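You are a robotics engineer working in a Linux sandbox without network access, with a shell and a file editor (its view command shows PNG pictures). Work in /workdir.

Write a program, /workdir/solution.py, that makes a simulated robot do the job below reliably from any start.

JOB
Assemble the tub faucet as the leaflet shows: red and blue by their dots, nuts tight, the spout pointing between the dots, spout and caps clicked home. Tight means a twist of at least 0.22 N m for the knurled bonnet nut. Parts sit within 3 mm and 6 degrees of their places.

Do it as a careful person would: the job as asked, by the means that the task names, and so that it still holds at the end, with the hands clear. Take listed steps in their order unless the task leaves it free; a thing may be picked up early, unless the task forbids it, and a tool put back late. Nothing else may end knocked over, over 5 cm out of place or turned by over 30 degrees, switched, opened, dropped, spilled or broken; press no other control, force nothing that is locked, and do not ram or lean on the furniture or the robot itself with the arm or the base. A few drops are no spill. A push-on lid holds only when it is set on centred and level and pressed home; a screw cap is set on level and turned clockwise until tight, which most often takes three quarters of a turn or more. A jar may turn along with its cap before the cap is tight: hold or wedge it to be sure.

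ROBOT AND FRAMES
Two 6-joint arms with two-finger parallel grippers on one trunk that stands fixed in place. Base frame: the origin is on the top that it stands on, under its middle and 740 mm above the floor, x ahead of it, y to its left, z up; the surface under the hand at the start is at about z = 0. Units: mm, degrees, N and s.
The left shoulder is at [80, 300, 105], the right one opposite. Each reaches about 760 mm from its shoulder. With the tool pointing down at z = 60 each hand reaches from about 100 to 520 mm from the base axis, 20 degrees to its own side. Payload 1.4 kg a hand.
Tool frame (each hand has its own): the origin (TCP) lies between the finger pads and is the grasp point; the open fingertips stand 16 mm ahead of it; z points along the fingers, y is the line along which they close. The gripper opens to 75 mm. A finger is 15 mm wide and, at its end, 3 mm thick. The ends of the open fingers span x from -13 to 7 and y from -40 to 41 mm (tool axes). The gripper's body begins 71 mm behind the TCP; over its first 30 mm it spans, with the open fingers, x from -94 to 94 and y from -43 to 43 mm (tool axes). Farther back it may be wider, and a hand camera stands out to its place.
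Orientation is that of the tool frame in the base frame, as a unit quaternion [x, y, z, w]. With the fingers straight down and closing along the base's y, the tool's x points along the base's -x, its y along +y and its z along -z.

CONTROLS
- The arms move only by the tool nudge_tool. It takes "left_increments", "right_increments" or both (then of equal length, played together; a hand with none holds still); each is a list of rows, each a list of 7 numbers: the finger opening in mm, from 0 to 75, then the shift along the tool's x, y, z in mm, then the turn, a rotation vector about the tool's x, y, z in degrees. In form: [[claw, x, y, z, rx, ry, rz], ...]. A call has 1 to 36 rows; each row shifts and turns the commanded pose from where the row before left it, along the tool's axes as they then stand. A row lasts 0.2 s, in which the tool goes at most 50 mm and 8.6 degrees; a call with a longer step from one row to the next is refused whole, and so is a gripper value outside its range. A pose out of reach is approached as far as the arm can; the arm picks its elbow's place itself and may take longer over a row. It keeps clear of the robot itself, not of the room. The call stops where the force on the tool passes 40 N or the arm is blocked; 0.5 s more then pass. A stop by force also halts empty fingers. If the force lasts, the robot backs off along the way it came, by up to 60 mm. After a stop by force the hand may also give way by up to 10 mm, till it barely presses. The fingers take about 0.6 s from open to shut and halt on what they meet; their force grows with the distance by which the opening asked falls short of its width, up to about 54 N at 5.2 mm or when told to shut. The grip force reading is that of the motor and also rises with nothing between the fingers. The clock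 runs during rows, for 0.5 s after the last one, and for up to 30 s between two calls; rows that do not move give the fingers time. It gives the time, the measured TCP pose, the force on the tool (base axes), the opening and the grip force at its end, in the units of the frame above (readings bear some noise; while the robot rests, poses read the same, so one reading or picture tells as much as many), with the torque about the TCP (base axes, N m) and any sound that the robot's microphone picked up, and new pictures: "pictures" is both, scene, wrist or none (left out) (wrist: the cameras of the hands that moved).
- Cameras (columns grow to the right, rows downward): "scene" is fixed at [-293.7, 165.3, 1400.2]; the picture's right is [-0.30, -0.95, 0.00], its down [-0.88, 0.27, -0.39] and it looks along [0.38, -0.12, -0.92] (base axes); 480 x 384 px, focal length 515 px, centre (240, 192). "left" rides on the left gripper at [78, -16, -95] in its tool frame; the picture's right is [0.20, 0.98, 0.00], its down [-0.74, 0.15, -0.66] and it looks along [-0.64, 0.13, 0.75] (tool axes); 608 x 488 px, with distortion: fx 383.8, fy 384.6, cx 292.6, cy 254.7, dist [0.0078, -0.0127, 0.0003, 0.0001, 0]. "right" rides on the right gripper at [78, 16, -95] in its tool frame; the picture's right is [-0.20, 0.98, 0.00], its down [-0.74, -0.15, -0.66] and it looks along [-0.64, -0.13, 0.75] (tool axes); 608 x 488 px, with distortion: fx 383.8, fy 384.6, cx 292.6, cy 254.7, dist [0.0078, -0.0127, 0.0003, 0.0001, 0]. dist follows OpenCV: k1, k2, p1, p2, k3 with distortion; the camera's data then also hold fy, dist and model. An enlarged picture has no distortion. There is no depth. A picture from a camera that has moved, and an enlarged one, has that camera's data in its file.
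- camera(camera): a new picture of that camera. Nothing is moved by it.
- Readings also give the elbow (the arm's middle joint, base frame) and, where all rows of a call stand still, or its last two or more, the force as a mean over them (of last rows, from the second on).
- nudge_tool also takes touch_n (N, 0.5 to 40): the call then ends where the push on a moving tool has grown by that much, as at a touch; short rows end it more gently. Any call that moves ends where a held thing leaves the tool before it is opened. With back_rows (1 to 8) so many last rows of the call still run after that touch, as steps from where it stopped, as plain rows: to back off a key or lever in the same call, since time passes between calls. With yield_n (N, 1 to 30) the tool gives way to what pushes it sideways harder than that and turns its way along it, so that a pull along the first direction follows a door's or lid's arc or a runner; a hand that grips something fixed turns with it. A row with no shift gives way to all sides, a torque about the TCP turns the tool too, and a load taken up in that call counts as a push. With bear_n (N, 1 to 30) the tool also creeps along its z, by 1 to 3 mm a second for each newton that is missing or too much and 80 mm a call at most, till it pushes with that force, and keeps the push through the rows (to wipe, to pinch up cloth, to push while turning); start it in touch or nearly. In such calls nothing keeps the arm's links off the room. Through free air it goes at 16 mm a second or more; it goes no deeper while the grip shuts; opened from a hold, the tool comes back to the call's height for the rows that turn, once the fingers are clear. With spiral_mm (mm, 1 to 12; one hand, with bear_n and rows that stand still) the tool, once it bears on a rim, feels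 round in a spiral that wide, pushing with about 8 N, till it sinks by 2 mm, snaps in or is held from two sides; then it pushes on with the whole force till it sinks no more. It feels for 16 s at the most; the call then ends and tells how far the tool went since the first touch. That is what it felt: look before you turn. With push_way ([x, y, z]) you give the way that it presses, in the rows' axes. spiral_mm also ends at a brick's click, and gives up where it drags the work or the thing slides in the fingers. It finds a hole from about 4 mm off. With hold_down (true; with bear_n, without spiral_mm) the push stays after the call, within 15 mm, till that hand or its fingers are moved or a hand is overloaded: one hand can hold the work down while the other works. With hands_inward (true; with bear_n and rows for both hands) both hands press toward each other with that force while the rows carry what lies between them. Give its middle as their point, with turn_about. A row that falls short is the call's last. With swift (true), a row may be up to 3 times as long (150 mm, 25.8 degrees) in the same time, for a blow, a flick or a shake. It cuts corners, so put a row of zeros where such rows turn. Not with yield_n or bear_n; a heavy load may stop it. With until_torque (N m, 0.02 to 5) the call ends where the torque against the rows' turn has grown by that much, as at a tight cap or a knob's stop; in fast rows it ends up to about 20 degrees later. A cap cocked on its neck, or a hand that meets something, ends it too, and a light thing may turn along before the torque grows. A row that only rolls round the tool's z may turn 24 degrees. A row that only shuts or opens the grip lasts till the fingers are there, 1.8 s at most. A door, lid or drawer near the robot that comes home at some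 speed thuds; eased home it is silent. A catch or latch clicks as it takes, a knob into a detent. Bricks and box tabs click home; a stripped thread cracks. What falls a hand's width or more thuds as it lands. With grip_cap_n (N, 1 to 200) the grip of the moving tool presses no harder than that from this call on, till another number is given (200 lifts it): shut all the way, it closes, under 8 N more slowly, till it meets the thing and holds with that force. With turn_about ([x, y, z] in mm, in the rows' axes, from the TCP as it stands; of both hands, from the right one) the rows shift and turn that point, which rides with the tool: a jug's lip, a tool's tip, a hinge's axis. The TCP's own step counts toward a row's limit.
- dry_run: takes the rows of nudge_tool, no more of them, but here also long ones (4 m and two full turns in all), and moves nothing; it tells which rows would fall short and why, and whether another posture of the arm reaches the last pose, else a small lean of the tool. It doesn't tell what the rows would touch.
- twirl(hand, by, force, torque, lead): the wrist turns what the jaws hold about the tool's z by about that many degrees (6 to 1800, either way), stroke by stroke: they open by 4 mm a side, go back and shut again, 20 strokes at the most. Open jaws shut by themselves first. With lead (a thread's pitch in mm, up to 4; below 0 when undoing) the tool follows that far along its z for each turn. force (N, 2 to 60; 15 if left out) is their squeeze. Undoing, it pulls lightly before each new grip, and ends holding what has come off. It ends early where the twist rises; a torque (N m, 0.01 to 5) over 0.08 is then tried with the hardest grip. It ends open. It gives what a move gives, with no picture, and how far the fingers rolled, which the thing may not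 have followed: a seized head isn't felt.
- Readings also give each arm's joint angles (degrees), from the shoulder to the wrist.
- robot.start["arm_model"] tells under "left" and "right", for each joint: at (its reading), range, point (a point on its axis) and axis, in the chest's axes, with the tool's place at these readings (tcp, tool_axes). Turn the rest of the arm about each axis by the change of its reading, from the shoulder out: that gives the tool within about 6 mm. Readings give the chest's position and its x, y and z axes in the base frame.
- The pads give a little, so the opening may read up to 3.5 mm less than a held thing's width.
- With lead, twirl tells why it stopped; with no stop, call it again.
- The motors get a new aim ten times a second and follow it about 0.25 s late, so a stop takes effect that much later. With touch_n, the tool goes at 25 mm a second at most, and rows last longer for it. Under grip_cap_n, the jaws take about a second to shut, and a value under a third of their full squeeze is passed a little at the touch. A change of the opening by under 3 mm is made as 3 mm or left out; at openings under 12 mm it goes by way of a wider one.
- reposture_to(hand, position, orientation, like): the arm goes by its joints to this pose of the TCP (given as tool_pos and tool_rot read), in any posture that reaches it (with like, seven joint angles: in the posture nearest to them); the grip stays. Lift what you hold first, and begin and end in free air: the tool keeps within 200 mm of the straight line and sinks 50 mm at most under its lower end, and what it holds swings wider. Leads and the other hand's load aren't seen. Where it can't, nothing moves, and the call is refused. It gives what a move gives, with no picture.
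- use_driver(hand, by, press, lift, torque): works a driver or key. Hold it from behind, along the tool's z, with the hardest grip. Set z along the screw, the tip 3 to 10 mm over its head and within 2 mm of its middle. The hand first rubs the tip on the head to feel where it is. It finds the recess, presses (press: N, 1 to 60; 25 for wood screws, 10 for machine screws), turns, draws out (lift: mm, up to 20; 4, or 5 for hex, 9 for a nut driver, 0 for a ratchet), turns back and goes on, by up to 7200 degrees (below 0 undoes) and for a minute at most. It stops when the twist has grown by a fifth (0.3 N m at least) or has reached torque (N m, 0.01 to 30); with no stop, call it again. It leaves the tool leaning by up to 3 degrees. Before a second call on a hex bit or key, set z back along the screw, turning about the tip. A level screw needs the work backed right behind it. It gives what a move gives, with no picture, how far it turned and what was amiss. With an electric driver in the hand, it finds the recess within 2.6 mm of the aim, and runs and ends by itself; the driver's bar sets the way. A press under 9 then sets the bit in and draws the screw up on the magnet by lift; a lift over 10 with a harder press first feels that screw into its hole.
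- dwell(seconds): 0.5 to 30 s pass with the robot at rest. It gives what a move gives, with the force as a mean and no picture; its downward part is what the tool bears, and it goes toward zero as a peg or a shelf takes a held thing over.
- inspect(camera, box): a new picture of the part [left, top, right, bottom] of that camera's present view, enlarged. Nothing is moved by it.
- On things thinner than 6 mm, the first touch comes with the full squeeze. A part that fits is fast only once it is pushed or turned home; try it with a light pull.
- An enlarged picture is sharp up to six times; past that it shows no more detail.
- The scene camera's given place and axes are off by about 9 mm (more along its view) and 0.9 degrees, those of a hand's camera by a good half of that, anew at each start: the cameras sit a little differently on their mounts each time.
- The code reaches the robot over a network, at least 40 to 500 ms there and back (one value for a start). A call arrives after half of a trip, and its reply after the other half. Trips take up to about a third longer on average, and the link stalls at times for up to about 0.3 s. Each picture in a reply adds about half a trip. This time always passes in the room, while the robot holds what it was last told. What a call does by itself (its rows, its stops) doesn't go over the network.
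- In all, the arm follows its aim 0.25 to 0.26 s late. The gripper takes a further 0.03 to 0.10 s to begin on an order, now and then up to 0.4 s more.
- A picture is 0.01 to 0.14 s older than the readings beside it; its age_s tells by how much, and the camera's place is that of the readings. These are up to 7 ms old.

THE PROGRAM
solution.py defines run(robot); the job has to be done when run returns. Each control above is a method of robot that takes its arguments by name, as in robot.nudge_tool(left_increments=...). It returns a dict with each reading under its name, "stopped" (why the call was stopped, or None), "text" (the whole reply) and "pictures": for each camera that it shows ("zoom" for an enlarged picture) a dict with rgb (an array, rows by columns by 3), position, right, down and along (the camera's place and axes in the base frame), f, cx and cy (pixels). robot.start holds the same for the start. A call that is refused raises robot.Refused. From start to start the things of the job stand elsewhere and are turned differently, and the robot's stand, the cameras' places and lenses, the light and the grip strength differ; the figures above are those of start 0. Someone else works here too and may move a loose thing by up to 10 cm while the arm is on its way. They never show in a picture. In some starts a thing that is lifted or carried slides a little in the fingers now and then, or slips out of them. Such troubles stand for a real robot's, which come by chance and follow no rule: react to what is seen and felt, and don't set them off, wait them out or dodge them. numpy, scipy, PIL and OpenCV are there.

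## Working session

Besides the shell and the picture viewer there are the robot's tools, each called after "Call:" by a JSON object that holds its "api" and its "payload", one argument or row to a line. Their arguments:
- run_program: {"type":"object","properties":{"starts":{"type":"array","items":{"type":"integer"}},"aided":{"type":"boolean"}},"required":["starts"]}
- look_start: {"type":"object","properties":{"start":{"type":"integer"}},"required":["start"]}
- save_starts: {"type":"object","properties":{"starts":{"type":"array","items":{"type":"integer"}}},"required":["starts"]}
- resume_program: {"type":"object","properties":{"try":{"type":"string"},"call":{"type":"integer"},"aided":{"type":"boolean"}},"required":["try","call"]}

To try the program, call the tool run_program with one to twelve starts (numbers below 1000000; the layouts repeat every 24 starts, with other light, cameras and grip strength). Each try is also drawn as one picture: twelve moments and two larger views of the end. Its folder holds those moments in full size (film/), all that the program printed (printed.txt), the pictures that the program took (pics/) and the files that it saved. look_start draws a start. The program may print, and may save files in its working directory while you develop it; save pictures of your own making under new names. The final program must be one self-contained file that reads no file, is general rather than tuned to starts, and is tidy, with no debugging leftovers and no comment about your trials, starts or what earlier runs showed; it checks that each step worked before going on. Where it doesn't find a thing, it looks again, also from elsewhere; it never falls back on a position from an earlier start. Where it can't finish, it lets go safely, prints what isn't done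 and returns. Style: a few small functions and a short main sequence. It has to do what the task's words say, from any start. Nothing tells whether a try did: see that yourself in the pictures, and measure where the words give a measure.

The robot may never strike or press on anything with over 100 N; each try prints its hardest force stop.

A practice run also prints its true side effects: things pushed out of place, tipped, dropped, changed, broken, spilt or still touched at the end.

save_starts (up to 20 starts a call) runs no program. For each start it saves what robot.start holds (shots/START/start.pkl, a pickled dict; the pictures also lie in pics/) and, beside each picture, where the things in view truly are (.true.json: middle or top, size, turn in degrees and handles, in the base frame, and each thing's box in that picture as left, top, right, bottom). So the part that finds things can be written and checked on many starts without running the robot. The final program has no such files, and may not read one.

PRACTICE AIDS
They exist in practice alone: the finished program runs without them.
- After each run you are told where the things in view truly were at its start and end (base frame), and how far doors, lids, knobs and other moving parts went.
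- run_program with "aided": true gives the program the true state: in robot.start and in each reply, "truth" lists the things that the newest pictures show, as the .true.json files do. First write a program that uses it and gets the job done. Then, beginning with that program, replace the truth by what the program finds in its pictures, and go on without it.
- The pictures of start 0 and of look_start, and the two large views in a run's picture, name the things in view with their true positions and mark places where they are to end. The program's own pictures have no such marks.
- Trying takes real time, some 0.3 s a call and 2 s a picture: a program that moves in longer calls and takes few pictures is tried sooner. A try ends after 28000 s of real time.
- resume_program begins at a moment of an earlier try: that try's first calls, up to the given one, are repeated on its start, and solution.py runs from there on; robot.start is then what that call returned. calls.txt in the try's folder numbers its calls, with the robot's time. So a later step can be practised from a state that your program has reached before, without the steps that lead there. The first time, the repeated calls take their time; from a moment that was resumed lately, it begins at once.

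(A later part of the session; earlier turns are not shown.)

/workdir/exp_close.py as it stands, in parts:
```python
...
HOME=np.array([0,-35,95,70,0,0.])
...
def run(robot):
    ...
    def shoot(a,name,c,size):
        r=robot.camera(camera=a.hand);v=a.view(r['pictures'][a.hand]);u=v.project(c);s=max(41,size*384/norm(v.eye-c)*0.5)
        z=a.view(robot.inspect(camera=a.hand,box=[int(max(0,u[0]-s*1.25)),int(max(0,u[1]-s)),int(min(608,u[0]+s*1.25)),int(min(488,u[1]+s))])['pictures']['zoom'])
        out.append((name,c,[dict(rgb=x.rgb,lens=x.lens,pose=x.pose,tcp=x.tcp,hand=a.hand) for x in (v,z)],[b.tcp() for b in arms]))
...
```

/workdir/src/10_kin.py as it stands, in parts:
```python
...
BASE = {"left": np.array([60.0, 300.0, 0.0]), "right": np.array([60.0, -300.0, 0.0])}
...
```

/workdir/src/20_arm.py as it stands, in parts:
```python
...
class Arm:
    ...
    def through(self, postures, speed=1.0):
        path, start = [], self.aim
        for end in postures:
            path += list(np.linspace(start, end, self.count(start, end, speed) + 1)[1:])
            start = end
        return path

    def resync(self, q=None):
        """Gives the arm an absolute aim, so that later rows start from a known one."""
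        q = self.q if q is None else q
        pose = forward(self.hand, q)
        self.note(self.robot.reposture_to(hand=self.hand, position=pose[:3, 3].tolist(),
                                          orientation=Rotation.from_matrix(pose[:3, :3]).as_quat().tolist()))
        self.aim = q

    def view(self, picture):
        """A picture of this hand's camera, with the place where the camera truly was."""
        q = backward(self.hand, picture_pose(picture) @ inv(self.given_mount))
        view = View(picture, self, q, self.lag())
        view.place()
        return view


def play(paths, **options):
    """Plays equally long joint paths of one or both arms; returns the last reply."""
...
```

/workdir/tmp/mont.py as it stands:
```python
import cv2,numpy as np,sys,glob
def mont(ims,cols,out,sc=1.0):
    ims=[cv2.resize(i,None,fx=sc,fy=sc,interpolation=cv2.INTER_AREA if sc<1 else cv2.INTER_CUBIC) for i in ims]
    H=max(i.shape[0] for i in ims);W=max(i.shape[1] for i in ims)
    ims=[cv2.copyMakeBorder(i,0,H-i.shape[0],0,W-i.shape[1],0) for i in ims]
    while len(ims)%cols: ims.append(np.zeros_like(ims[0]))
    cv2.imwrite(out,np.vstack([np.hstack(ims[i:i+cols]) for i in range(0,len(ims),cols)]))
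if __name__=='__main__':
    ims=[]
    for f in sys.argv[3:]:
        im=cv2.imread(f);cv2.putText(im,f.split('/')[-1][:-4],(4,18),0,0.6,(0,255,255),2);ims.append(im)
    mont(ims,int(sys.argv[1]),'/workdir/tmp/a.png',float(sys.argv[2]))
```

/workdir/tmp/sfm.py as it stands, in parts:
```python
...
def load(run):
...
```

```bash
cd /workdir && cat src/30_survey.py exp_close.py; cat tmp/base_dev.py; cat build.py
```

```text
# ---------------------------------------------------------------- survey and self-calibration

DECK = 42.0  # height of the deck plate's top
SURVEY = np.array([[20, -5, 80, 83, 0, 30], [48, -38, 102, 81, 7, 84], [14, -39, 113, 77, -38, 89],
                   [-4, -6, 97, 83, -47, 96], [0, 7, 70, 82, -37, 90], [-64, -37, 106, 81, -47, 103],
                   [25, -30, 105, 70, 10, -20], [46, -5, 105, 73, 67, -89], [17, -25, 96, 81, 43, -106],
                   [11, -20, 118, 80, 51, -103], [-22, -14, 95, 81, 44, -112]], float)


def hand_mask(view, margin=14):
    """True where the picture shows the room and not the gripper itself."""
    mask = np.ones(view.rgb.shape[:2], np.uint8)
    corners = np.array([[-9, 0, 16], [6, 0, 16], [-9, 4, 16], [6, 4, 16], [-40, 0, -71], [8, 0, -71], [-40, 34, -71], [8, 34, -71]])
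    shapes = [(corners + [0, view.width / 2, 0]) * [1, side, 1] for side in (-1, 1)]
    for shape in shapes + [list(itertools.product((-94, 0), (-50, 50), (-71, -90)))]:
        outline = cv2.convexHull(view.project(apply(view.tcp, shape)).round().astype(np.int32))
        cv2.fillConvexPoly(mask, outline, 0)
    return cv2.erode(mask, np.ones((2 * margin + 1,) * 2, np.uint8)) > 0


def keypoints(view):
    sift = cv2.SIFT_create(900, contrastThreshold=0.012, enable_precise_upscale=True)
    points, marks = sift.detectAndCompute(cv2.cvtColor(view.rgb, cv2.COLOR_RGB2GRAY), hand_mask(view, 25).astype(np.uint8))
    if len(points) < 2:
        return np.zeros((2, 3)), np.zeros((2, 128), np.float32)
    return view.rays([p.pt for p in points]) @ view.pose[:3, :3], np.sqrt(marks / marks.sum(1, keepdims=True))


def match_views(views):
    """Spots seen in two pictures: both pictures' numbers, both rays in their cameras' axes, and a weight."""
    found, pairs = [keypoints(view) for view in views], []
    for (i, (rays_i, marks_i)), (j, (rays_j, marks_j)) in itertools.combinations(enumerate(found), 2):
        apart = np.sqrt(np.maximum(2 - 2 * marks_i @ marks_j.T, 0))
        best, two = apart.argmin(1), np.partition(apart, 1, axis=1)
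        keep = np.flatnonzero((two[:, 0] < 0.72 * two[:, 1]) & (apart.argmin(0)[best] == np.arange(len(best))))
        if len(keep) >= 6:
            keep = keep[np.argsort(two[keep, 0])[:60]]
            pairs += [(i, j, rays_i[k], rays_j[best[k]], min(1.0, np.sqrt(20 / len(keep)))) for k in keep]
    return [np.array(column) for column in zip(*pairs)]


def crossings(poses, matches):
    """Where the matched rays come closest, by what angle (degrees) they miss, and how unsure the height is."""
    first, second, rays_a, rays_b, _ = matches
    a, b = np.einsum("nij,nj->ni", poses[first, :3, :3], rays_a), np.einsum("nij,nj->ni", poses[second, :3, :3], rays_b)
    eye, line = poses[first, :3, 3], poses[second, :3, 3] - poses[first, :3, 3]
    across = np.cross(a, b)
    sine = np.maximum(norm(across, axis=1), 1e-3)
    far_a, far_b = [(np.cross(line, ray) * across).sum(1) / sine ** 2 for ray in (b, a)]
    points = eye + (a * far_a[:, None] + line + b * far_b[:, None]) / 2
    far = np.hypot(far_a, far_b)
    miss = np.degrees((line * across).sum(1) / sine / far)
    return points, np.where(np.minimum(far_a, far_b) > 80, miss, 20.0), np.radians(far / sine)


def calibrate(arms, views):
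    """Finds each arm's joint offsets and camera mount from spots seen in several pictures; returns those spots."""
    matches = match_views(views)
    spread = np.tile([1.2, 0.4, 0.5, 3, 2, 3, 10, 6, 10, 0.5, 0.5, 0.5, 0.8, 0.8, 0.8, 0.2, 0.2], 2)
    own = [[k for k, view in enumerate(views) if view.arm is arm] for arm in arms]
    read = np.array([view.q - PLAY * view.lag + FLEX * gravity_torque(view.arm.hand, view.q) for view in views])

    def cameras(guess):
        poses = np.zeros((len(views), 4, 4))
        for arm, mine, values in zip(arms, own, np.split(guess * spread, 2)):
            arm.offsets = values[:6]
            arm.footing = shift(BASE[arm.hand]) @ twist(np.r_[values[12:], 0]) @ shift(-BASE[arm.hand])
            arm.mount = shift(values[6:9]) @ arm.given_mount @ twist(np.r_[0, 0, 0, values[9:12]])
            poses[mine] = arm.footing @ forward(arm.hand, read[mine] + arm.offsets) @ arm.mount
        return poses

    def misfit(guess, scale, levels):
        points, miss, unsure = crossings(cameras(guess), matches)
        both = np.r_[miss, np.nan_to_num((points[:, 2] - levels) / unsure)] / scale
        return np.r_[np.tile(matches[4], 2) * both / np.sqrt(1 + both ** 2 / 4) * 0.5, guess]

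    guess, levels = np.zeros(len(spread)), np.full(len(matches[0]), np.nan)
    for scale in (2.0, 0.7, 0.25, 0.1, 0.08):
        guess = least_squares(misfit, guess, args=(scale, levels), method="lm", max_nfev=7 * len(guess)).x
        points, miss, unsure = crossings(cameras(guess), matches)
        good = abs(miss) < 2 * scale
        for level in (0.0, DECK) if scale < 0.3 else ():
            levels[good & (abs(points[:, 2] - level) < 4) & (unsure < 25)] = level
    for view in views:
        view.place()
    if good.sum() < 200:
        raise Trouble("the cameras could not be calibrated")
    return points[good & (unsure < 40)]


def move_both(arms, postures, **options):
    rows = max(arm.count(arm.aim, posture) for arm, posture in zip(arms, postures))
    return play({arm: list(np.linspace(arm.aim, posture, rows + 1)[1:]) + [posture] * 2
                 for arm, posture in zip(arms, postures)}, **options)


def survey(arms):
    """Raises both hands and looks over the whole table from above."""
    move_both(arms, [arm.q + [0, -15, 0, -4, 0, 0] for arm in arms])
    for arm in arms:
        arm.resync(arm.aim)
        arm.opening = 0.0
    views = []
    for posture in SURVEY:
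        reply = move_both(arms, [posture * MIRROR[arm.hand] for arm in arms], pictures="wrist")
        views += [arm.view(reply["pictures"][arm.hand]) for arm in arms]
    return views
import pickle
HOME=np.array([0,-35,95,70,0,0.])
GP=np.array([[0,42,16],[0,-42,16],[-13,42,16],[7,-42,16],[94,20,-80],[94,-20,-80],[-94,43,-71],[-94,-43,-71],[0,70,-71],[0,-70,-71],[0,55,-30],[0,-55,-30],[-44,0,-170],[0,0,16]],float)
def run(robot):
    arms=[Arm(robot,h) for h in BASE]
    views=survey(arms);truth={}
    for t in robot.start['truth']+arms[0].reply['truth']: truth[(t['name'],tuple(t['centre']))]=t
    truth=list(truth.values())
    calibrate(arms,views)
    for a in arms: a.opening=75.
    move_both(arms,[HOME,HOME])
    def clear(a,Q):
        P=apply(a.pose_at(Q),GP);c=P[...,2].copy()
        for t in truth:
            d=apply(spin(2,-t['yaw']),(P-t['centre']).reshape(-1,3)).reshape(P.shape)
            ins=(abs(d[...,0])<t['size'][0]/2+30)&(abs(d[...,1])<t['size'][1]/2+30)
            c=np.minimum(c,np.where(ins,P[...,2]-t['foot_top_z'][1],999))
        return np.where(np.hypot(P[...,0],P[...,1])<120,-1,c).min(-1)
    rng=np.random.default_rng(0);out=[]
    def shoot(a,name,c,size):
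        r=robot.camera(camera=a.hand);v=a.view(r['pictures'][a.hand]);u=v.project(c);s=max(41,size*384/norm(v.eye-c)*0.5)
        z=a.view(robot.inspect(camera=a.hand,box=[int(max(0,u[0]-s*1.25)),int(max(0,u[1]-s)),int(min(608,u[0]+s*1.25)),int(min(488,u[1]+s))])['pictures']['zoom'])
        out.append((name,c,[dict(rgb=x.rgb,lens=x.lens,pose=x.pose,tcp=x.tcp,hand=a.hand) for x in (v,z)],[b.tcp() for b in arms]))
    def look(name,c,size,elev,dist,az=None):
        c=np.array(c,float);best=None
        for a in arms:
            n=6000;T=spin(2,rng.uniform(-180,180,n))@spin(1,180-rng.uniform(-15,45,n))@spin(0,rng.uniform(-35,35,n))
            ray=unit(np.c_[rng.uniform(-.15,.15,n),rng.uniform(-.42,-.05,n),np.ones(n)]);C=T@a.mount;d=np.einsum('nij,nj->ni',C[:,:3,:3],ray)
            T[:,:3,3]=c-d*dist-C[:,:3,3];Q=a.joints_for(T);k=slack(Q)>4
            Q,d=Q[k],d[k]
            if not len(Q): continue
            cost=abs(np.degrees(np.arcsin(-d[:,2]))-elev)+1000*(clear(a,Q)<12)+abs(Q[:,5])*.02
            if az is not None: cost+=0.5*np.degrees(np.arcsin(abs(unit(d[:,:2])@az)))
            for i in np.argsort(cost)[:30]:
                via=Q[i]+[0,-22,-5,-12,0,0]
                if cost[i]<500 and min(clear(a,np.linspace(x,y,15)).min() for x,y in((HOME,via),(via,Q[i])))>8:
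                    if best is None or cost[i]<best[0]: best=(cost[i],a,Q[i],via)
                    break
        if best is None: print('none',name);return
        _,a,q,via=best
        play({a:a.through([via,q])+[q]*2});shoot(a,name,c,size);play({a:a.through([via,HOME])})
    seen=set()
    for t in truth:
        n=t['name'];c=np.array(t['centre'])
        if n in seen or n in('leaflet','spout holder'): continue
        seen.add(n);R=spin(2,t['yaw'])[:3,:3]
        if 'plate' in n:
            look('valve',c+R@[115,0,10],70,15,170);look('valve',c+R@[115,0,10],70,75,150);look('post',c+R@[0,10,20],70,15,170);look('plate',c,400,80,380)
        elif 'arched' in n:
            look(n,c,190,10,260,R[:2,1]);look(n,c,190,80,260);look(n,c,190,35,260,R[:2,0])
        else:
            look(n,c,max(t['size'])*1.4,12,170);look(n,c,max(t['size'])*1.4,70,140)
    L,R_=arms
    for yaw in(0,90):
        T=shift([300,-120,170])@spin(2,yaw)@spin(1,180);q=R_.joints_for(T)
        play({R_:R_.through([q+[0,-10,0,-10,0,0],q])})
        ql=L.joints_for(shift([300,190,190])@spin(2,-90)@spin(1,135))
        play({L:L.through([ql])+[ql]*2});shoot(L,'gripper',T[:3,3]+[0,0,70],260)
    pickle.dump((truth,out),open('close.pkl','wb'))
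import os,glob,sys
os.environ['OMP_NUM_THREADS']='1';os.environ['OPENBLAS_NUM_THREADS']='1'
import pickle,time,json
for _f in sorted(glob.glob('/workdir/src/*.py')): exec(compile(open(_f).read(),_f,'exec'))
np.set_printoptions(precision=2,suppress=True,linewidth=170)
sys.path.insert(0,'/workdir/tmp')
from mont import mont
class Fake:
    def __init__(s,start): s.start=start
def load_survey(run):
    start,out=pickle.load(open(f'/workdir/runs/{run}/survey.pkl','rb'))
    rb=Fake(start);arms=[Arm(rb,h) for h in BASE];views=[];truth={}
    for t in start.get('truth',[]): truth[(t['name'],tuple(t['centre']))]=t
    for aims,r in out:
        for t in r.get('truth',[]): truth[(t['name'],tuple(t['centre']))]=t
        for a in arms:
            a.aim=aims[a.hand];a.note(r);views.append(a.view(r['pictures'][a.hand]))
    return arms,views,list(truth.values())
def load_dense(run,arms):
    _,V=pickle.load(open(f'/workdir/runs/{run}/views.pkl','rb'));views=[]
    for h,aim,r in V:
        a=[x for x in arms if x.hand==h][0];a.aim=aim;a.note(r);views.append(a.view(r['pictures'][h]))
    return views
import sys,glob
# usage: build.py [extra files appended] ; dev header unless --final
final='--final' in sys.argv
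files=sorted(glob.glob('/workdir/src/*.py'))+[a for a in sys.argv[1:] if not a.startswith('--')]
txt='\n\n'.join(open(f).read().rstrip('\n')+'\n' for f in files)
open('/workdir/solution.py','w').write(txt)
compile(txt,'solution.py','exec');print(len(txt.splitlines()),'lines')
```

```bash
cd /workdir && sed -i 's/T=shift(\[300,-120,170\])/T=shift([270,-150,150])/' exp_close.py && python3 build.py exp_close.py && python3 - <<'E'
import json,glob
for s in (0,11,22):
    T={}
    for f in glob.glob(f'/workdir/shots/{s}/pics/*.true.json'):
        d=json.load(open(f))
        d=d if isinstance(d,list) else d.get('things',d)
        for t in d: T[(t['name'],tuple(t['centre']))]=t
    print(s)
    for t in T.values(): print('  ',t['name'],t['centre'],t['yaw'],t['size'])
print(list(T.values())[0])
E
```

```text
419 lines
0
   faucet deck plate [257.0, 2.0, 43.0] 2.0 [360.0, 110.0, 86.0]
   valve cartridge [159.0, 250.0, 41.0] -99.0 [22.0, 22.0, 81.0]
   valve cover [493.0, -266.0, 21.0] -47.0 [52.0, 52.0, 41.0]
   crystal knob [188.0, 118.0, 18.0] -105.0 [45.0, 45.0, 36.0]
   valve cartridge [109.0, 396.0, 41.0] -115.0 [22.0, 22.0, 81.0]
   valve cover [182.0, -271.0, 21.0] -51.0 [52.0, 52.0, 41.0]
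   crystal knob [148.0, -399.0, 18.0] 170.0 [45.0, 45.0, 36.0]
   spout flange [319.0, -392.0, 6.0] 33.0 [54.0, 54.0, 11.0]
   knurled bonnet nut [254.0, -97.0, 11.0] -15.0 [40.0, 40.0, 22.0]
   index cap [302.0, -273.0, 7.0] -76.0 [18.0, 18.0, 14.0]
   knurled bonnet nut [414.0, -236.0, 11.0] -105.0 [40.0, 40.0, 22.0]
   index cap [342.0, -148.0, 7.0] -90.0 [18.0, 18.0, 14.0]
   arched spout [410.0, 451.0, 80.0] -96.0 [40.0, 155.0, 120.0]
   diverter button [241.0, 425.0, 9.0] -63.0 [17.0, 17.0, 17.0]
   spout holder [410.0, 451.0, 44.0] -96.0 [190.0, 175.0, 87.0]
   leaflet [619.0, 69.0, 133.0] -98.0 [420.0, 193.0, 265.0]
11
   faucet deck plate [283.0, 33.0, 43.0] 144.0 [360.0, 110.0, 86.0]
   valve cartridge [499.0, 180.0, 41.0] -99.0 [22.0, 22.0, 81.0]
   valve cover [189.0, -443.0, 21.0] -98.0 [52.0, 52.0, 41.0]
   crystal knob [424.0, -497.0, 18.0] 73.0 [45.0, 45.0, 36.0]
   valve cartridge [538.0, 473.0, 41.0] 33.0 [22.0, 22.0, 81.0]
   valve cover [365.0, -234.0, 21.0] -170.0 [52.0, 52.0, 41.0]
   crystal knob [139.0, -220.0, 18.0] 21.0 [45.0, 45.0, 36.0]
   spout flange [253.0, -351.0, 6.0] -96.0 [54.0, 54.0, 11.0]
   knurled bonnet nut [274.0, -224.0, 11.0] 93.0 [40.0, 40.0, 22.0]
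   index cap [269.0, -451.0, 7.0] -61.0 [18.0, 18.0, 14.0]
   knurled bonnet nut [430.0, -389.0, 11.0] 10.0 [40.0, 40.0, 22.0]
   index cap [315.0, -296.0, 7.0] -154.0 [18.0, 18.0, 14.0]
   arched spout [374.0, 328.0, 80.0] -83.0 [40.0, 155.0, 120.0]
   spout holder [374.0, 328.0, 44.0] -83.0 [190.0, 175.0, 87.0]
   leaflet [639.0, 29.0, 133.0] -88.0 [420.0, 193.0, 265.0]
22
   faucet deck plate [295.0, 95.0, 43.0] 177.0 [360.0, 110.0, 86.0]
   valve cartridge [316.0, 263.0, 41.0] -94.0 [22.0, 22.0, 81.0]
   valve cover [402.0, -163.0, 21.0] -140.0 [52.0, 52.0, 41.0]
   crystal knob [217.0, -100.0, 18.0] -92.0 [45.0, 45.0, 36.0]
   valve cartridge [172.0, 413.0, 11.0] -74.0 [22.0, 22.0, 81.0]
   valve cover [76.0, -143.0, 21.0] 40.0 [52.0, 52.0, 41.0]
   crystal knob [514.0, -147.0, 18.0] 24.0 [45.0, 45.0, 36.0]
   spout flange [525.0, -356.0, 6.0] -27.0 [54.0, 54.0, 11.0]
   knurled bonnet nut [370.0, -82.0, 11.0] 36.0 [40.0, 40.0, 22.0]
   index cap [320.0, -282.0, 7.0] -53.0 [18.0, 18.0, 14.0]
   knurled bonnet nut [236.0, -211.0, 11.0] -118.0 [40.0, 40.0, 22.0]
   index cap [444.0, -93.0, 7.0] -100.0 [18.0, 18.0, 14.0]
   arched spout [307.0, 418.0, 80.0] -79.0 [40.0, 155.0, 120.0]
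   diverter button [192.0, 279.0, 9.0] 25.0 [17.0, 17.0, 17.0]
   spout holder [307.0, 418.0, 44.0] -79.0 [190.0, 175.0, 87.0]
   leaflet [620.0, 112.0, 133.0] -89.0 [420.0, 193.0, 265.0]
{'name': 'faucet deck plate', 'centre': [295.0, 95.0, 43.0], 'size': [360.0, 110.0, 86.0], 'yaw': 177.0, 'tilt': 0, 'foot_top_z': [0.0, 86.0], 'box': [-27, 148, 22, 259]}
```

Call:
{"api": "run_program", "payload": {
  "starts": [0,22],
  "aided": true
}}

```text
start 0: the program crashed; ended at 122 s after 46 calls; force stops 0; side effects: none; picture: runs/009_start0/film.png
truly, at the start (base frame, mm): faucet deck plate middle [257.0, 2.0, 43.0], turned 2.0 degrees; valve cartridge middle [159.0, 250.0, 41.0], turned -99.0 degrees; valve cover middle [493.0, -266.0, 21.0], turned -47.0 degrees; crystal knob middle [188.0, 118.0, 18.0], turned -105.0 degrees; valve cartridge middle [109.0, 396.0, 41.0], turned -115.0 degrees; valve cover middle [182.0, -271.0, 21.0], turned -51.0 degrees; crystal knob middle [148.0, -399.0, 18.0], turned 170.0 degrees; spout flange middle [319.0, -392.0, 6.0], turned 33.0 degrees; knurled bonnet nut middle [254.0, -97.0, 11.0], turned -15.0 degrees; index cap middle [302.0, -273.0, 7.0], turned -76.0 degrees; knurled bonnet nut middle [414.0, -236.0, 11.0], turned -105.0 degrees; index cap middle [342.0, -148.0, 7.0], turned -90.0 degrees; arched spout middle [410.0, 451.0, 80.0], turned -96.0 degrees; diverter button middle [241.0, 425.0, 9.0], turned -63.0 degrees; spout holder middle [410.0, 451.0, 44.0], turned -96.0 degrees; leaflet middle [619.0, 69.0, 133.0], turned -98.0 degrees
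truly, at the end (base frame, mm): faucet deck plate middle [257.0, 2.0, 43.0], turned 2.0 degrees; valve cover middle [493.0, -266.0, 21.0], turned -47.0 degrees; crystal knob middle [188.0, 118.0, 18.0], turned -105.0 degrees; valve cover middle [182.0, -271.0, 21.0], turned -51.0 degrees; crystal knob middle [148.0, -399.0, 18.0], turned 170.0 degrees; spout flange middle [319.0, -392.0, 6.0], turned 33.0 degrees; knurled bonnet nut middle [254.0, -97.0, 11.0], turned -15.0 degrees; index cap middle [302.0, -273.0, 7.0], turned -76.0 degrees; knurled bonnet nut middle [414.0, -236.0, 11.0], turned -105.0 degrees; index cap middle [342.0, -148.0, 7.0], turned -90.0 degrees; arched spout middle [410.0, 451.0, 80.0], turned -96.0 degrees; diverter button middle [241.0, 425.0, 9.0], turned -63.0 degrees
none valve cartridge
Traceback (most recent call last):
  File "solution.py", line 412, in run
    look(n,c,max(t['size'])*1.4,12,170);look(n,c,max(t['size'])*1.4,70,140)
    ~~~~^^^^^^^^^^^^^^^^^^^^^^^^^^^^^^^
  File "solution.py", line 401, in look
    play({a:a.through([via,q])+[q]*2});shoot(a,name,c,size);play({a:a.through([via,HOME])})
                                       ~~~~~^^^^^^^^^^^^^^^
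  File "solution.py", line 382, in shoot
    z=a.view(robot.inspect(camera=a.hand,box=[int(max(0,u[0]-s*1.25)),int(max(0,u[1]-s)),int(min(608,u[0]+s*1.25)),int(min(488,u[1]+s))])['pictures']['zoom'])
             ~~~~~~~~~~~~~^^^^^^^^^^^^^^^^^^^^^^^^^^^^^^^^^^^^^^^^^^^^^^^^^^^^^^^^^^^^^^^^^^^^^^^^^^^^^^^^^^^^^^^^^^^^^^^^^^^^^^^^^^^^^^^
Refused: -132 is not a number from 0 to 488

start 22: the program crashed; ended at 204 s after 94 calls; force stops 0; side effects: none; picture: runs/009_start22/film.png
truly, at the start (base frame, mm): faucet deck plate middle [295.0, 95.0, 43.0], turned 177.0 degrees; valve cartridge middle [316.0, 263.0, 41.0], turned -94.0 degrees; valve cover middle [402.0, -163.0, 21.0], turned -140.0 degrees; crystal knob middle [217.0, -100.0, 18.0], turned -92.0 degrees; valve cartridge middle [172.0, 413.0, 11.0], turned -74.0 degrees; valve cover middle [76.0, -143.0, 21.0], turned 40.0 degrees; crystal knob middle [514.0, -147.0, 18.0], turned 24.0 degrees; spout flange middle [525.0, -356.0, 6.0], turned -27.0 degrees; knurled bonnet nut middle [370.0, -82.0, 11.0], turned 36.0 degrees; index cap middle [320.0, -282.0, 7.0], turned -53.0 degrees; knurled bonnet nut middle [236.0, -211.0, 11.0], turned -118.0 degrees; index cap middle [444.0, -93.0, 7.0], turned -100.0 degrees; arched spout middle [307.0, 418.0, 80.0], turned -79.0 degrees; diverter button middle [192.0, 279.0, 9.0], turned 25.0 degrees; spout holder middle [307.0, 418.0, 44.0], turned -79.0 degrees; leaflet middle [620.0, 112.0, 133.0], turned -89.0 degrees
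truly, at the end (base frame, mm): faucet deck plate middle [295.0, 95.0, 43.0], turned 177.0 degrees; valve cartridge middle [316.0, 263.0, 41.0], turned -94.0 degrees; valve cover middle [402.0, -163.0, 21.0], turned -140.0 degrees; crystal knob middle [217.0, -100.0, 18.0], turned -92.0 degrees; valve cartridge middle [172.0, 413.0, 11.0], turned -74.0 degrees; crystal knob middle [514.0, -147.0, 18.0], turned 24.0 degrees; spout flange middle [525.0, -356.0, 6.0], turned -27.0 degrees; knurled bonnet nut middle [370.0, -82.0, 11.0], turned 36.0 degrees; index cap middle [320.0, -282.0, 7.0], turned -53.0 degrees; knurled bonnet nut middle [236.0, -211.0, 11.0], turned -118.0 degrees; index cap middle [444.0, -93.0, 7.0], turned -100.0 degrees; arched spout middle [307.0, 418.0, 80.0], turned -79.0 degrees; spout holder middle [307.0, 418.0, 44.0], turned -79.0 degrees; leaflet middle [620.0, 112.0, 133.0], turned -89.0 degrees
Traceback (most recent call last):
  File "solution.py", line 412, in run
    look(n,c,max(t['size'])*1.4,12,170);look(n,c,max(t['size'])*1.4,70,140)
    ~~~~^^^^^^^^^^^^^^^^^^^^^^^^^^^^^^^
  File "solution.py", line 401, in look
    play({a:a.through([via,q])+[q]*2});shoot(a,name,c,size);play({a:a.through([via,HOME])})
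                                       ~~~~~^^^^^^^^^^^^^^^
  File "solution.py", line 382, in shoot
    z=a.view(robot.inspect(camera=a.hand,box=[int(max(0,u[0]-s*1.25)),int(max(0,u[1]-s)),int(min(608,u[0]+s*1.25)),int(min(488,u[1]+s))])['pictures']['zoom'])
             ~~~~~~~~~~~~~^^^^^^^^^^^^^^^^^^^^^^^^^^^^^^^^^^^^^^^^^^^^^^^^^^^^^^^^^^^^^^^^^^^^^^^^^^^^^^^^^^^^^^^^^^^^^^^^^^^^^^^^^^^^^^^
Refused: the box must be [left, top, right, bottom]
```

```bash
cd /workdir && tail -8 runs/009_start0/calls.txt | cut -c1-600; ls runs/009_start0/pics | tail -20; tail -5 runs/009_start22/calls.txt | cut -c1-600;  ls runs/009_start22/pics | grep png | tr '\n' ' '
```

```text
38 106.3 s inspect
39 109.4 s nudge_tool
40 113.5 s nudge_tool
41 113.7 s camera
42 114.0 s inspect
43 117.8 s nudge_tool
44 121.1 s nudge_tool
45 121.3 s camera
035_zoom.json
035_zoom.png
040_left.json
040_left.png
041_zoom.json
041_zoom.png
046_right.json
046_right.png
047_zoom.json
047_zoom.png
051_right.json
051_right.png
052_zoom.json
052_zoom.png
056_right.json
056_right.png
057_zoom.json
057_zoom.png
061_left.json
061_left.png
89 194.6 s camera
90 194.8 s inspect
91 197.6 s nudge_tool
92 203.2 s nudge_tool
93 203.3 s camera
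000_left.png 000_right.png 000_scene.png 004_left.png 004_right.png 006_left.png 006_right.png 007_left.png 007_right.png 008_left.png 008_right.png 010_left.png 010_right.png 011_left.png 011_right.png 012_left.png 012_right.png 014_left.png 014_right.png 015_left.png 015_right.png 017_left.png 017_right.png 018_left.png 018_right.png 022_left.png 023_zoom.png 027_left.png 028_zoom.png 032_right.png 033_zoom.png 037_left.png 038_zoom.png 042_left.png 043_zoom.png 047_left.png 048_zoom.png 052_right.png 053_zoom.png 057_right.png 058_zoom.png 062_right.png 063_zoom.png 067_left.png 068_zoom.png 072_right.png 073_zoom.png 077_right.png 078_zoom.png 082_right.png 083_zoom.png 087_right.png 088_zoom.png 092_right.png 093_zoom.png 097_right.png 098_zoom.png 101_left.png 102_zoom.png 106_left.png 107_zoom.png 111_left.png 112_zoom.png 116_right.png 
```

View /workdir/runs/009_start22/film.png

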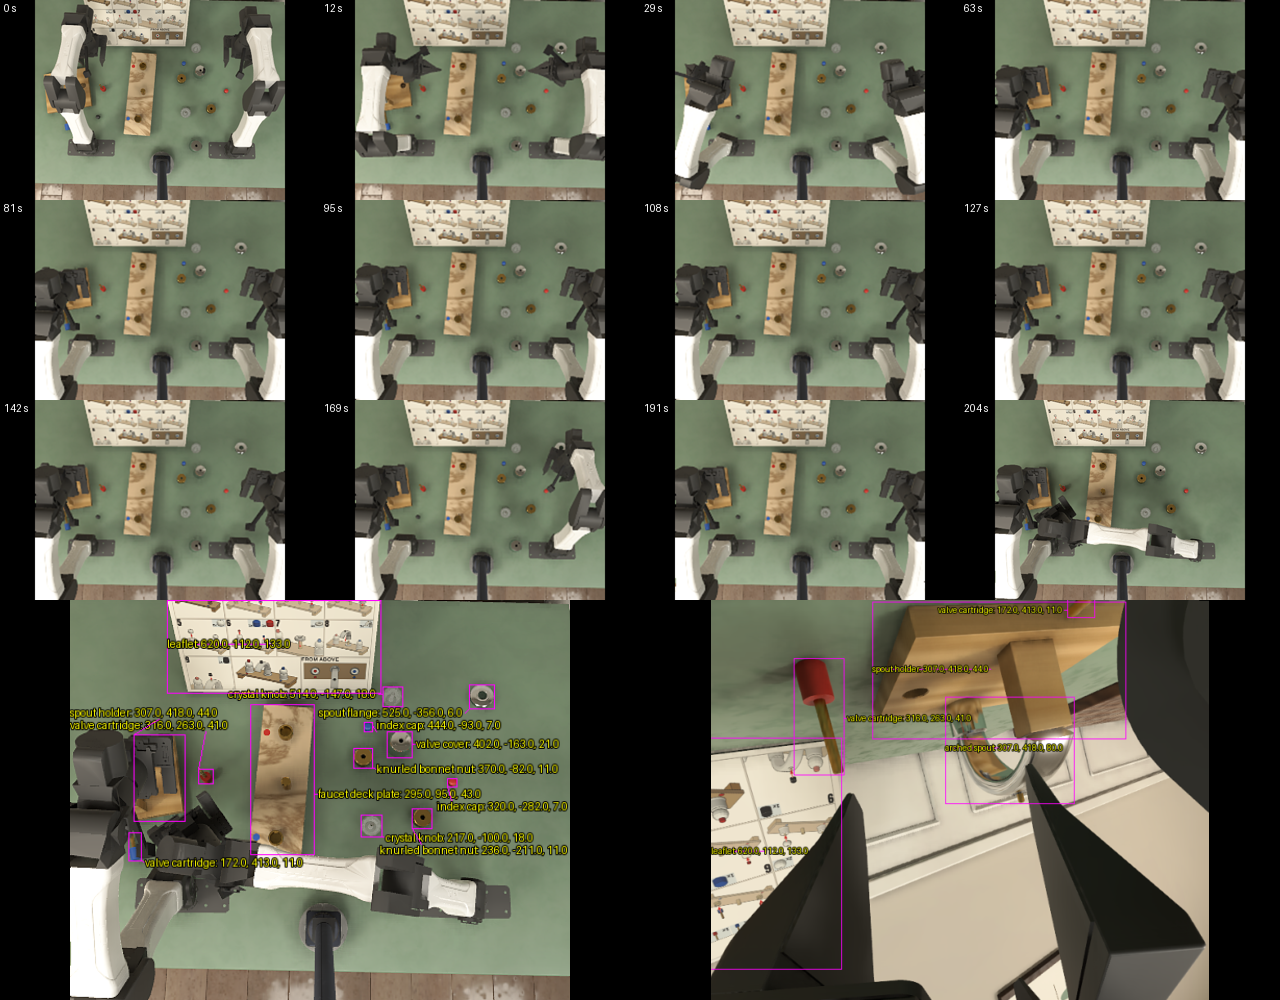

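```bash
cd /workdir && cat tmp/mont.py; python3 tmp/mont.py 4 0.6 $(ls runs/009_start22/pics/*zoom.png | head -12); cat runs/009_start22/pics/023_zoom.json; python3 -c "
from PIL import Image
print(Image.open('runs/009_start22/pics/023_zoom.png').size)"
```

```text
import cv2,numpy as np,sys,glob
def mont(ims,cols,out,sc=1.0):
    ims=[cv2.resize(i,None,fx=sc,fy=sc,interpolation=cv2.INTER_AREA if sc<1 else cv2.INTER_CUBIC) for i in ims]
    H=max(i.shape[0] for i in ims);W=max(i.shape[1] for i in ims)
    ims=[cv2.copyMakeBorder(i,0,H-i.shape[0],0,W-i.shape[1],0) for i in ims]
    while len(ims)%cols: ims.append(np.zeros_like(ims[0]))
    cv2.imwrite(out,np.vstack([np.hstack(ims[i:i+cols]) for i in range(0,len(ims),cols)]))
if __name__=='__main__':
    ims=[]
    for f in sys.argv[3:]:
        im=cv2.imread(f);cv2.putText(im,f.split('/')[-1][:-4],(4,18),0,0.6,(0,255,255),2);ims.append(im)
    mont(ims,int(sys.argv[1]),'/workdir/tmp/a.png',float(sys.argv[2]))
{"position": [158.0, 240.0, 138.3], "right": [0.9827, 0.1815, -0.0377], "down": [0.0324, 0.0313, 0.999], "along": [0.1826, -0.9829, 0.0249], "f": 1167.0, "cx": 248.0, "cy": 778.1, "age_s": 0.036}(608, 486)
```

View /workdir/tmp/a.png

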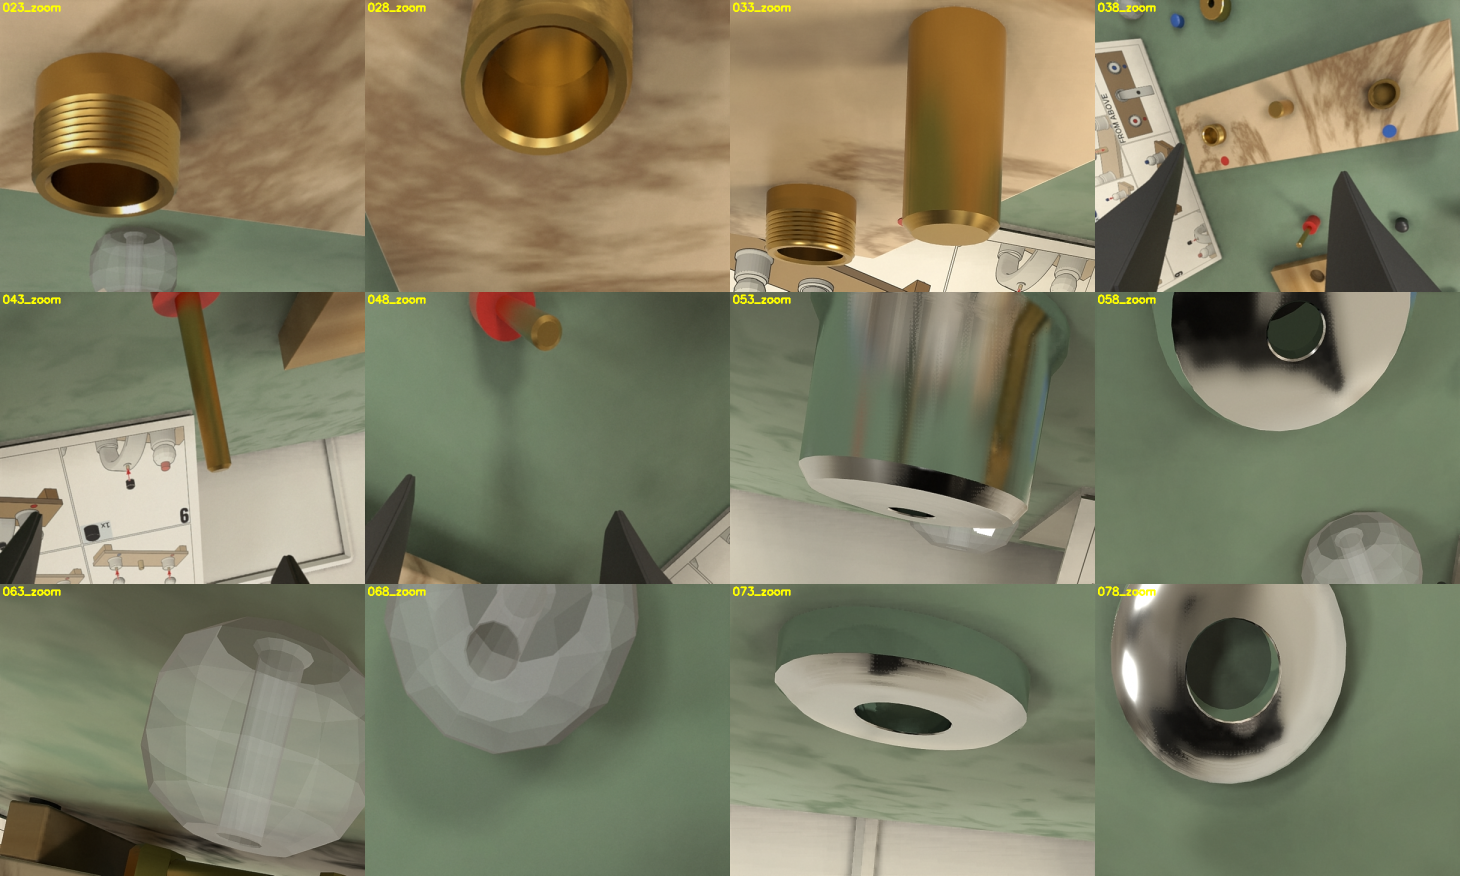

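```bash
cd /workdir && python3 - <<'E'
s=open('exp_close.py').read()
s=s.replace("""        z=a.view(robot.inspect(camera=a.hand,box=[int(max(0,u[0]-s*1.25)),int(max(0,u[1]-s)),int(min(608,u[0]+s*1.25)),int(min(488,u[1]+s))])['pictures']['zoom'])""",
"""        log(name,a.hand,a.aim.round(1),(a.q-a.aim).round(1),u.round());u=np.clip(u,[1.25*s,s],[608-1.25*s,488-s])
        z=a.view(robot.inspect(camera=a.hand,box=[int(max(0,u[0]-s*1.25)),int(max(0,u[1]-s)),int(min(608,u[0]+s*1.25)),int(min(488,u[1]+s))])['pictures']['zoom'])""")
s=s.replace("def run(robot):","def log(*a): print(*a,file=open('log.txt','a'))\ndef run(robot):")
s=s.replace("rng.uniform(-.42,-.05,n)","rng.uniform(-.3,-.05,n)")
s=s.replace("        for a in arms:\n            n=6000","        for a in arms:\n            if c[1]*BASE[a.hand][1]<-300*60: continue\n            n=20000")
s=s.replace("play({a:a.through([via,q])+[q]*2});shoot(a,name,c,size);play({a:a.through([via,HOME])})",
"""r=play({a:a.through([via])+[via]*2});log('  via',via.round(1),(a.q-a.aim).round(1),r['text'][:150].replace('\\n',' '))
        play({a:a.through([q])+[q]*2});shoot(a,name,c,size);play({a:a.through([via,HOME])+[HOME]*2});log('  home',(a.q-a.aim).round(1))
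        if abs(a.q-a.aim).max()>2.5: a.resync(HOME)
        pickle.dump((truth,out),open('close.pkl','wb'))""")
open('exp_close.py','w').write(s)
E
python3 build.py exp_close.py
```

```text
425 lines
```

Call:
{"api": "run_program", "payload": {
  "starts": [0,22],
  "aided": true
}}

```text
start 0: the program ran to its end; ended at 253 s after 114 calls; force stops 0; side effects: none; picture: runs/010_start0/film.png
truly, at the start (base frame, mm): faucet deck plate middle [257.0, 2.0, 43.0], turned 2.0 degrees; valve cartridge middle [159.0, 250.0, 41.0], turned -99.0 degrees; valve cover middle [493.0, -266.0, 21.0], turned -47.0 degrees; crystal knob middle [188.0, 118.0, 18.0], turned -105.0 degrees; valve cartridge middle [109.0, 396.0, 41.0], turned -115.0 degrees; valve cover middle [182.0, -271.0, 21.0], turned -51.0 degrees; crystal knob middle [148.0, -399.0, 18.0], turned 170.0 degrees; spout flange middle [319.0, -392.0, 6.0], turned 33.0 degrees; knurled bonnet nut middle [254.0, -97.0, 11.0], turned -15.0 degrees; index cap middle [302.0, -273.0, 7.0], turned -76.0 degrees; knurled bonnet nut middle [414.0, -236.0, 11.0], turned -105.0 degrees; index cap middle [342.0, -148.0, 7.0], turned -90.0 degrees; arched spout middle [410.0, 451.0, 80.0], turned -96.0 degrees; diverter button middle [241.0, 425.0, 9.0], turned -63.0 degrees; spout holder middle [410.0, 451.0, 44.0], turned -96.0 degrees; leaflet middle [619.0, 69.0, 133.0], turned -98.0 degrees
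truly, at the end (base frame, mm): faucet deck plate middle [257.0, 2.0, 43.0], turned 2.0 degrees; valve cartridge middle [159.0, 250.0, 41.0], turned -99.0 degrees; valve cover middle [493.0, -266.0, 21.0], turned -47.0 degrees; crystal knob middle [188.0, 118.0, 18.0], turned -105.0 degrees; valve cartridge middle [109.0, 396.0, 41.0], turned -115.0 degrees; valve cover middle [182.0, -271.0, 21.0], turned -51.0 degrees; crystal knob middle [148.0, -399.0, 18.0], turned 170.0 degrees; spout flange middle [319.0, -392.0, 6.0], turned 33.0 degrees; knurled bonnet nut middle [254.0, -97.0, 11.0], turned -15.0 degrees; index cap middle [302.0, -273.0, 7.0], turned -76.0 degrees; knurled bonnet nut middle [414.0, -236.0, 11.0], turned -105.0 degrees; index cap middle [342.0, -148.0, 7.0], turned -90.0 degrees; arched spout middle [410.0, 451.0, 80.0], turned -96.0 degrees; diverter button middle [241.0, 425.0, 9.0], turned -63.0 degrees; spout holder middle [410.0, 451.0, 44.0], turned -96.0 degrees; leaflet middle [619.0, 69.0, 133.0], turned -98.0 degrees
none valve
none valve cartridge
none crystal knob

start 22: the program ran to its end; ended at 233 s after 110 calls; force stops 0; side effects: none; picture: runs/010_start22/film.png
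truly, at the start (base frame, mm): faucet deck plate middle [295.0, 95.0, 43.0], turned 177.0 degrees; valve cartridge middle [316.0, 263.0, 41.0], turned -94.0 degrees; valve cover middle [402.0, -163.0, 21.0], turned -140.0 degrees; crystal knob middle [217.0, -100.0, 18.0], turned -92.0 degrees; valve cartridge middle [172.0, 413.0, 11.0], turned -74.0 degrees; valve cover middle [76.0, -143.0, 21.0], turned 40.0 degrees; crystal knob middle [514.0, -147.0, 18.0], turned 24.0 degrees; spout flange middle [525.0, -356.0, 6.0], turned -27.0 degrees; knurled bonnet nut middle [370.0, -82.0, 11.0], turned 36.0 degrees; index cap middle [320.0, -282.0, 7.0], turned -53.0 degrees; knurled bonnet nut middle [236.0, -211.0, 11.0], turned -118.0 degrees; index cap middle [444.0, -93.0, 7.0], turned -100.0 degrees; arched spout middle [307.0, 418.0, 80.0], turned -79.0 degrees; diverter button middle [192.0, 279.0, 9.0], turned 25.0 degrees; spout holder middle [307.0, 418.0, 44.0], turned -79.0 degrees; leaflet middle [620.0, 112.0, 133.0], turned -89.0 degrees
truly, at the end (base frame, mm): faucet deck plate middle [295.0, 95.0, 43.0], turned 177.0 degrees; valve cartridge middle [316.0, 263.0, 41.0], turned -94.0 degrees; valve cover middle [402.0, -163.0, 21.0], turned -140.0 degrees; crystal knob middle [217.0, -100.0, 18.0], turned -92.0 degrees; valve cartridge middle [172.0, 413.0, 11.0], turned -74.0 degrees; valve cover middle [76.0, -143.0, 21.0], turned 40.0 degrees; crystal knob middle [514.0, -147.0, 18.0], turned 24.0 degrees; spout flange middle [525.0, -356.0, 6.0], turned -27.0 degrees; knurled bonnet nut middle [370.0, -82.0, 11.0], turned 36.0 degrees; index cap middle [320.0, -282.0, 7.0], turned -53.0 degrees; knurled bonnet nut middle [236.0, -211.0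, 11.0], turned -118.0 degrees; index cap middle [444.0, -93.0, 7.0], turned -100.0 degrees; arched spout middle [307.0, 418.0, 80.0], turned -79.0 degrees; diverter button middle [192.0, 279.0, 9.0], turned 25.0 degrees; spout holder middle [307.0, 418.0, 44.0], turned -79.0 degrees; leaflet middle [620.0, 112.0, 133.0], turned -89.0 degrees
none valve
none valve cartridge
none valve cover
none crystal knob
```

```bash
cd /workdir && cut -c1-150 runs/010_start0/log.txt | head -60
```

```text
  via [ 30.7   3.5  70.9  57.7 -31.1 -74.9] [-0.6 -1.1  1.5  1.2  0.6  0.9] time: 55.7 left_tool_pos: [262.1, 306.0, 300.8] left_tool_rot: [-0.001, 0.
valve right [ 30.7  25.5  75.9  69.7 -31.1 -74.9] [-0.1 -0.5 -1.5 -0.5  0.9  0.4] [321. 120.]
  home [ 0.2  0.1 -0.6 -1.2 -1.1 -1. ]
  via [ 56.6 -41.8 126.1  13.7  -3.  -12.1] [ 0.2  0.3 -1.3  2.   0.4  0.9] time: 67.2 left_tool_pos: [262.1, 306.0, 300.8] left_tool_rot: [-0.001, 0.
post right [ 56.6 -19.8 131.1  25.7  -3.  -12.1] [ 0.2 -1.1 -0.7 -1.   0.6 -0.2] [270. 103.]
  home [-0.  -0.9  1.6 -1.4  0.3 -1.2]
  via [-52.  -29.1  70.5  71.7  -4.7 104.2] [-1.  -0.3  0.5 -0.3 -0.3 -1.3] time: 78.9 left_tool_pos: [243.4, 151.3, 474.6] left_tool_rot: [0.81, 0.19
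plate left [-52.   -7.1  75.5  83.7  -4.7 104.2] [-0.1 -1.   0.4 -2.1 -0.3 -0.5] [216. 174.]
  home [-0.3  0.4 -1.1  1.9 -1.   0.9]
  via [ 13.6 -32.4 125.   70.8  24.6 113.1] [-1.1 -0.5 -0.5  1.  -1.1 -1.6] time: 91.5 left_tool_pos: [269.1, 316.9, 151.6] left_tool_rot: [0.756, 0.6
valve cartridge left [ 13.6 -10.4 130.   82.8  24.6 113.1] [-0.  -0.5 -1.3 -0.8 -1.1 -0.4] [220. 205.]
  home [1.1 0.4 1.  1.5 1.7 1.3]
  via [ -0.8 -28.4 133.9 -14.4 -13.2 -37.6] [ 0.3 -0.5 -1.1  1.8  0.7  0.9] time: 102.5 left_tool_pos: [262.3, 299.9, 296.5] left_tool_rot: [0.007, 0.
valve cover right [ -0.8  -6.4 138.9  -2.4 -13.2 -37.6] [ 0.3 -1.2 -0.3 -1.2  0.4  0.6] [295. 102.]
  home [-1.   0.7  0.7 -1.4 -2.  -1.5]
  via [ 3.5 20.  52.3 61.4  4.9 18.8] [-0.5 -0.8  1.1  1.4 -1.1 -1. ] time: 112.1 left_tool_pos: [262.4, 300.0, 296.5] left_tool_rot: [0.007, 0.916, -
valve cover right [ 3.5 42.  57.3 73.4  4.9 18.8] [-0.2 -0.8 -0.9 -0.5 -0.6 -0.6] [252. 104.]
  home [ 0.4 -0.7  0.3 -1.6  0.9  0.9]
  via [-88.7 -73.  149.9  30.2 -37.3 -22.7] [-1.4  0.6 -1.2  2.3 -0.2  0.3] time: 121.5 left_tool_pos: [147.8, 116.2, 193.4] left_tool_rot: [0.273, 0.
crystal knob left [-88.7 -51.  154.9  42.2 -37.3 -22.7] [-0.3 -8.9 -3.2 -5.4  0.8 -0.4] [388. -38.]
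  home [33.1  3.7  1.   2.6 32.8 12.3]
  via [ 15.5 -13.4 116.6  56.8  53.5  83.8] [-0.7 -1.3 -0.5  0.8 -1.2 -1.7] time: 132.6 left_tool_pos: [261.7, 298.6, 295.9] left_tool_rot: [0.008, 0.
spout flange right [ 15.5   8.6 121.6  68.8  53.5  83.8] [-0.3 -1.2 -0.  -2.1 -0.4 -0.4] [316. 146.]
  home [-0.3 -0.   1.3 -1.3  0.4  0.5]
  via [-23.2   0.5  91.   59.4  -2.9  -7.3] [ 0.1 -0.8  1.   1.3  0.8  0.6] time: 142.1 left_tool_pos: [261.7, 298.6, 296.0] left_tool_rot: [0.008, 0.
spout flange right [-23.2  22.5  96.   71.4  -2.9  -7.3] [ 0.  -1.4 -0.3 -1.   0.3  0.5] [295. 132.]
  home [-0.5 -0.4  0.4 -1.7 -1.  -0.9]
  via [  11.9  -33.9  136.2   26.3  -47.  -103.5] [-0.2 -0.6 -1.1  1.6  0.9  0.9] time: 152.7 left_tool_pos: [261.7, 298.7, 296.0] left_tool_rot: [0.0
knurled bonnet nut right [  11.9  -11.9  141.2   38.3  -47.  -103.5] [-0.2 -0.7 -1.5 -0.1  0.9  0.1] [377. 188.]
  home [ 0.4  0.3  1.2 -1.3 -1.  -0.7]
  via [ 30.3 -20.8 114.3  51.4  -3.8  99.8] [-0.3 -1.  -0.4  1.3  0.8 -0.8] time: 164.4 left_tool_pos: [261.8, 298.7, 296.0] left_tool_rot: [0.008, 0.
knurled bonnet nut right [ 30.3   1.2 119.3  63.4  -3.8  99.8] [-0.1 -0.8  0.2 -2.   0.7 -0.7] [286. 139.]
  home [ 0.2  0.6  0.7 -1.3 -0.8  0.7]
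  via [ 51.2 -37.6 138.9  31.5  54.2  50.4] [ 0.9  0.8 -1.   2.5 -0.2  0.5] time: 173.9 left_tool_pos: [261.8, 298.7, 296.0] left_tool_rot: [0.008, 0.
index cap right [ 51.2 -15.6 143.9  43.5  54.2  50.4] [ 1.1 -1.  -0.6 -0.2  0.9  0.3] [218. 114.]
  home [ 0.  -0.9  1.6 -1.5  0.7  0.6]
  via [16.1 -2.3 97.6 59.9  7.6 -9.8] [-0.  -1.  -0.1  1.1 -0.8  1. ] time: 182.2 left_tool_pos: [261.8, 298.7, 296.0] left_tool_rot: [0.008, 0.917, -
index cap right [ 16.1  19.7 102.6  71.9   7.6  -9.8] [ 0.  -1.  -0.6 -1.1 -0.2  0.7] [240. 136.]
  home [-0.3 -0.4  1.6 -1.8  0.4 -1.2]
  via [-18.2 -23.3 111.2  37.7 -49.6 -97.9] [ 0.6 -0.6 -1.   1.1  1.4  1.5] time: 192.1 left_tool_pos: [407.5, 289.6, 300.9] left_tool_rot: [0.66, -0.
arched spout left [-18.2  -1.3 116.2  49.7 -49.6 -97.9] [ 0.3 -0.6 -0.7 -1.7  1.2  0.8] [312. 228.]
  home [-0.8  0.6  0.7 -1.3 -1.6 -1.2]
  via [ 33.1 -25.4  84.9  54.7  10.8 -99.7] [-0.1 -0.3  0.6  1.7 -0.5  1.2] time: 204.0 left_tool_pos: [348.1, 400.7, 421.7] left_tool_rot: [0.752, -0
arched spout left [ 33.1  -3.4  89.9  66.7  10.8 -99.7] [-0.2 -1.  -0.  -1.7 -0.8  0.3] [360. 147.]
  home [-0.   0.7 -1.1 -1.4  0.6 -1.5]
  via [ 40.3 -24.1  88.1  59.4  21.   48.9] [-0.9 -0.5  1.   1.8 -1.6 -1.2] time: 214.2 left_tool_pos: [295.4, 461.4, 339.7] left_tool_rot: [0.141, 0.
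arched spout left [40.3 -2.1 93.1 71.4 21.  48.9] [-0.6 -0.8 -1.1 -1.1 -1.1 -1.1] [272. 153.]
  home [ 0.4  1.1 -1.7 -1.5  1.   1. ]
  via [ 68.5 -18.3 121.4  51.9  39.9 107.8] [-0.2 -0.6 -0.9  1.9 -1.2 -0.9] time: 223.4 left_tool_pos: [234.5, 547.3, 160.4] left_tool_rot: [0.372, 0.
diverter button left [ 68.5   3.7 126.4  63.9  39.9 107.8] [ 0.2 -0.9 -0.8 -0.8 -1.4 -0.1] [231. 198.]
  home [ 1.3 -0.2  2.1 -2.   1.7  1.7]
  via [ 56.2 -28.  125.8  37.7  16.1 -33.9] [-0.7 -0.6 -0.6  1.1 -1.3  0.6] time: 233.6 left_tool_pos: [271.9, 492.2, 180.3] left_tool_rot: [-0.607, 0
diverter button left [ 56.2  -6.  130.8  49.7  16.1 -33.9] [-0.3 -0.8 -1.1 -1.  -1.2  0.4] [325. 121.]
  home [-0.9  0.2  1.2 -1.5  0.2 -1.9]
gripper left [-7.2 -7.3 99.9 79.6 44.7 82.7] [ 0.2 -0.7 -0.4 -1.6 -1.3 -1.3] [212. 292.]
gripper left [-7.2 -7.3 99.9 79.6 44.7 82.7] [ 0.2 -0.7 -0.4 -1.6 -1.1 -1.2] [212. 292.]
```

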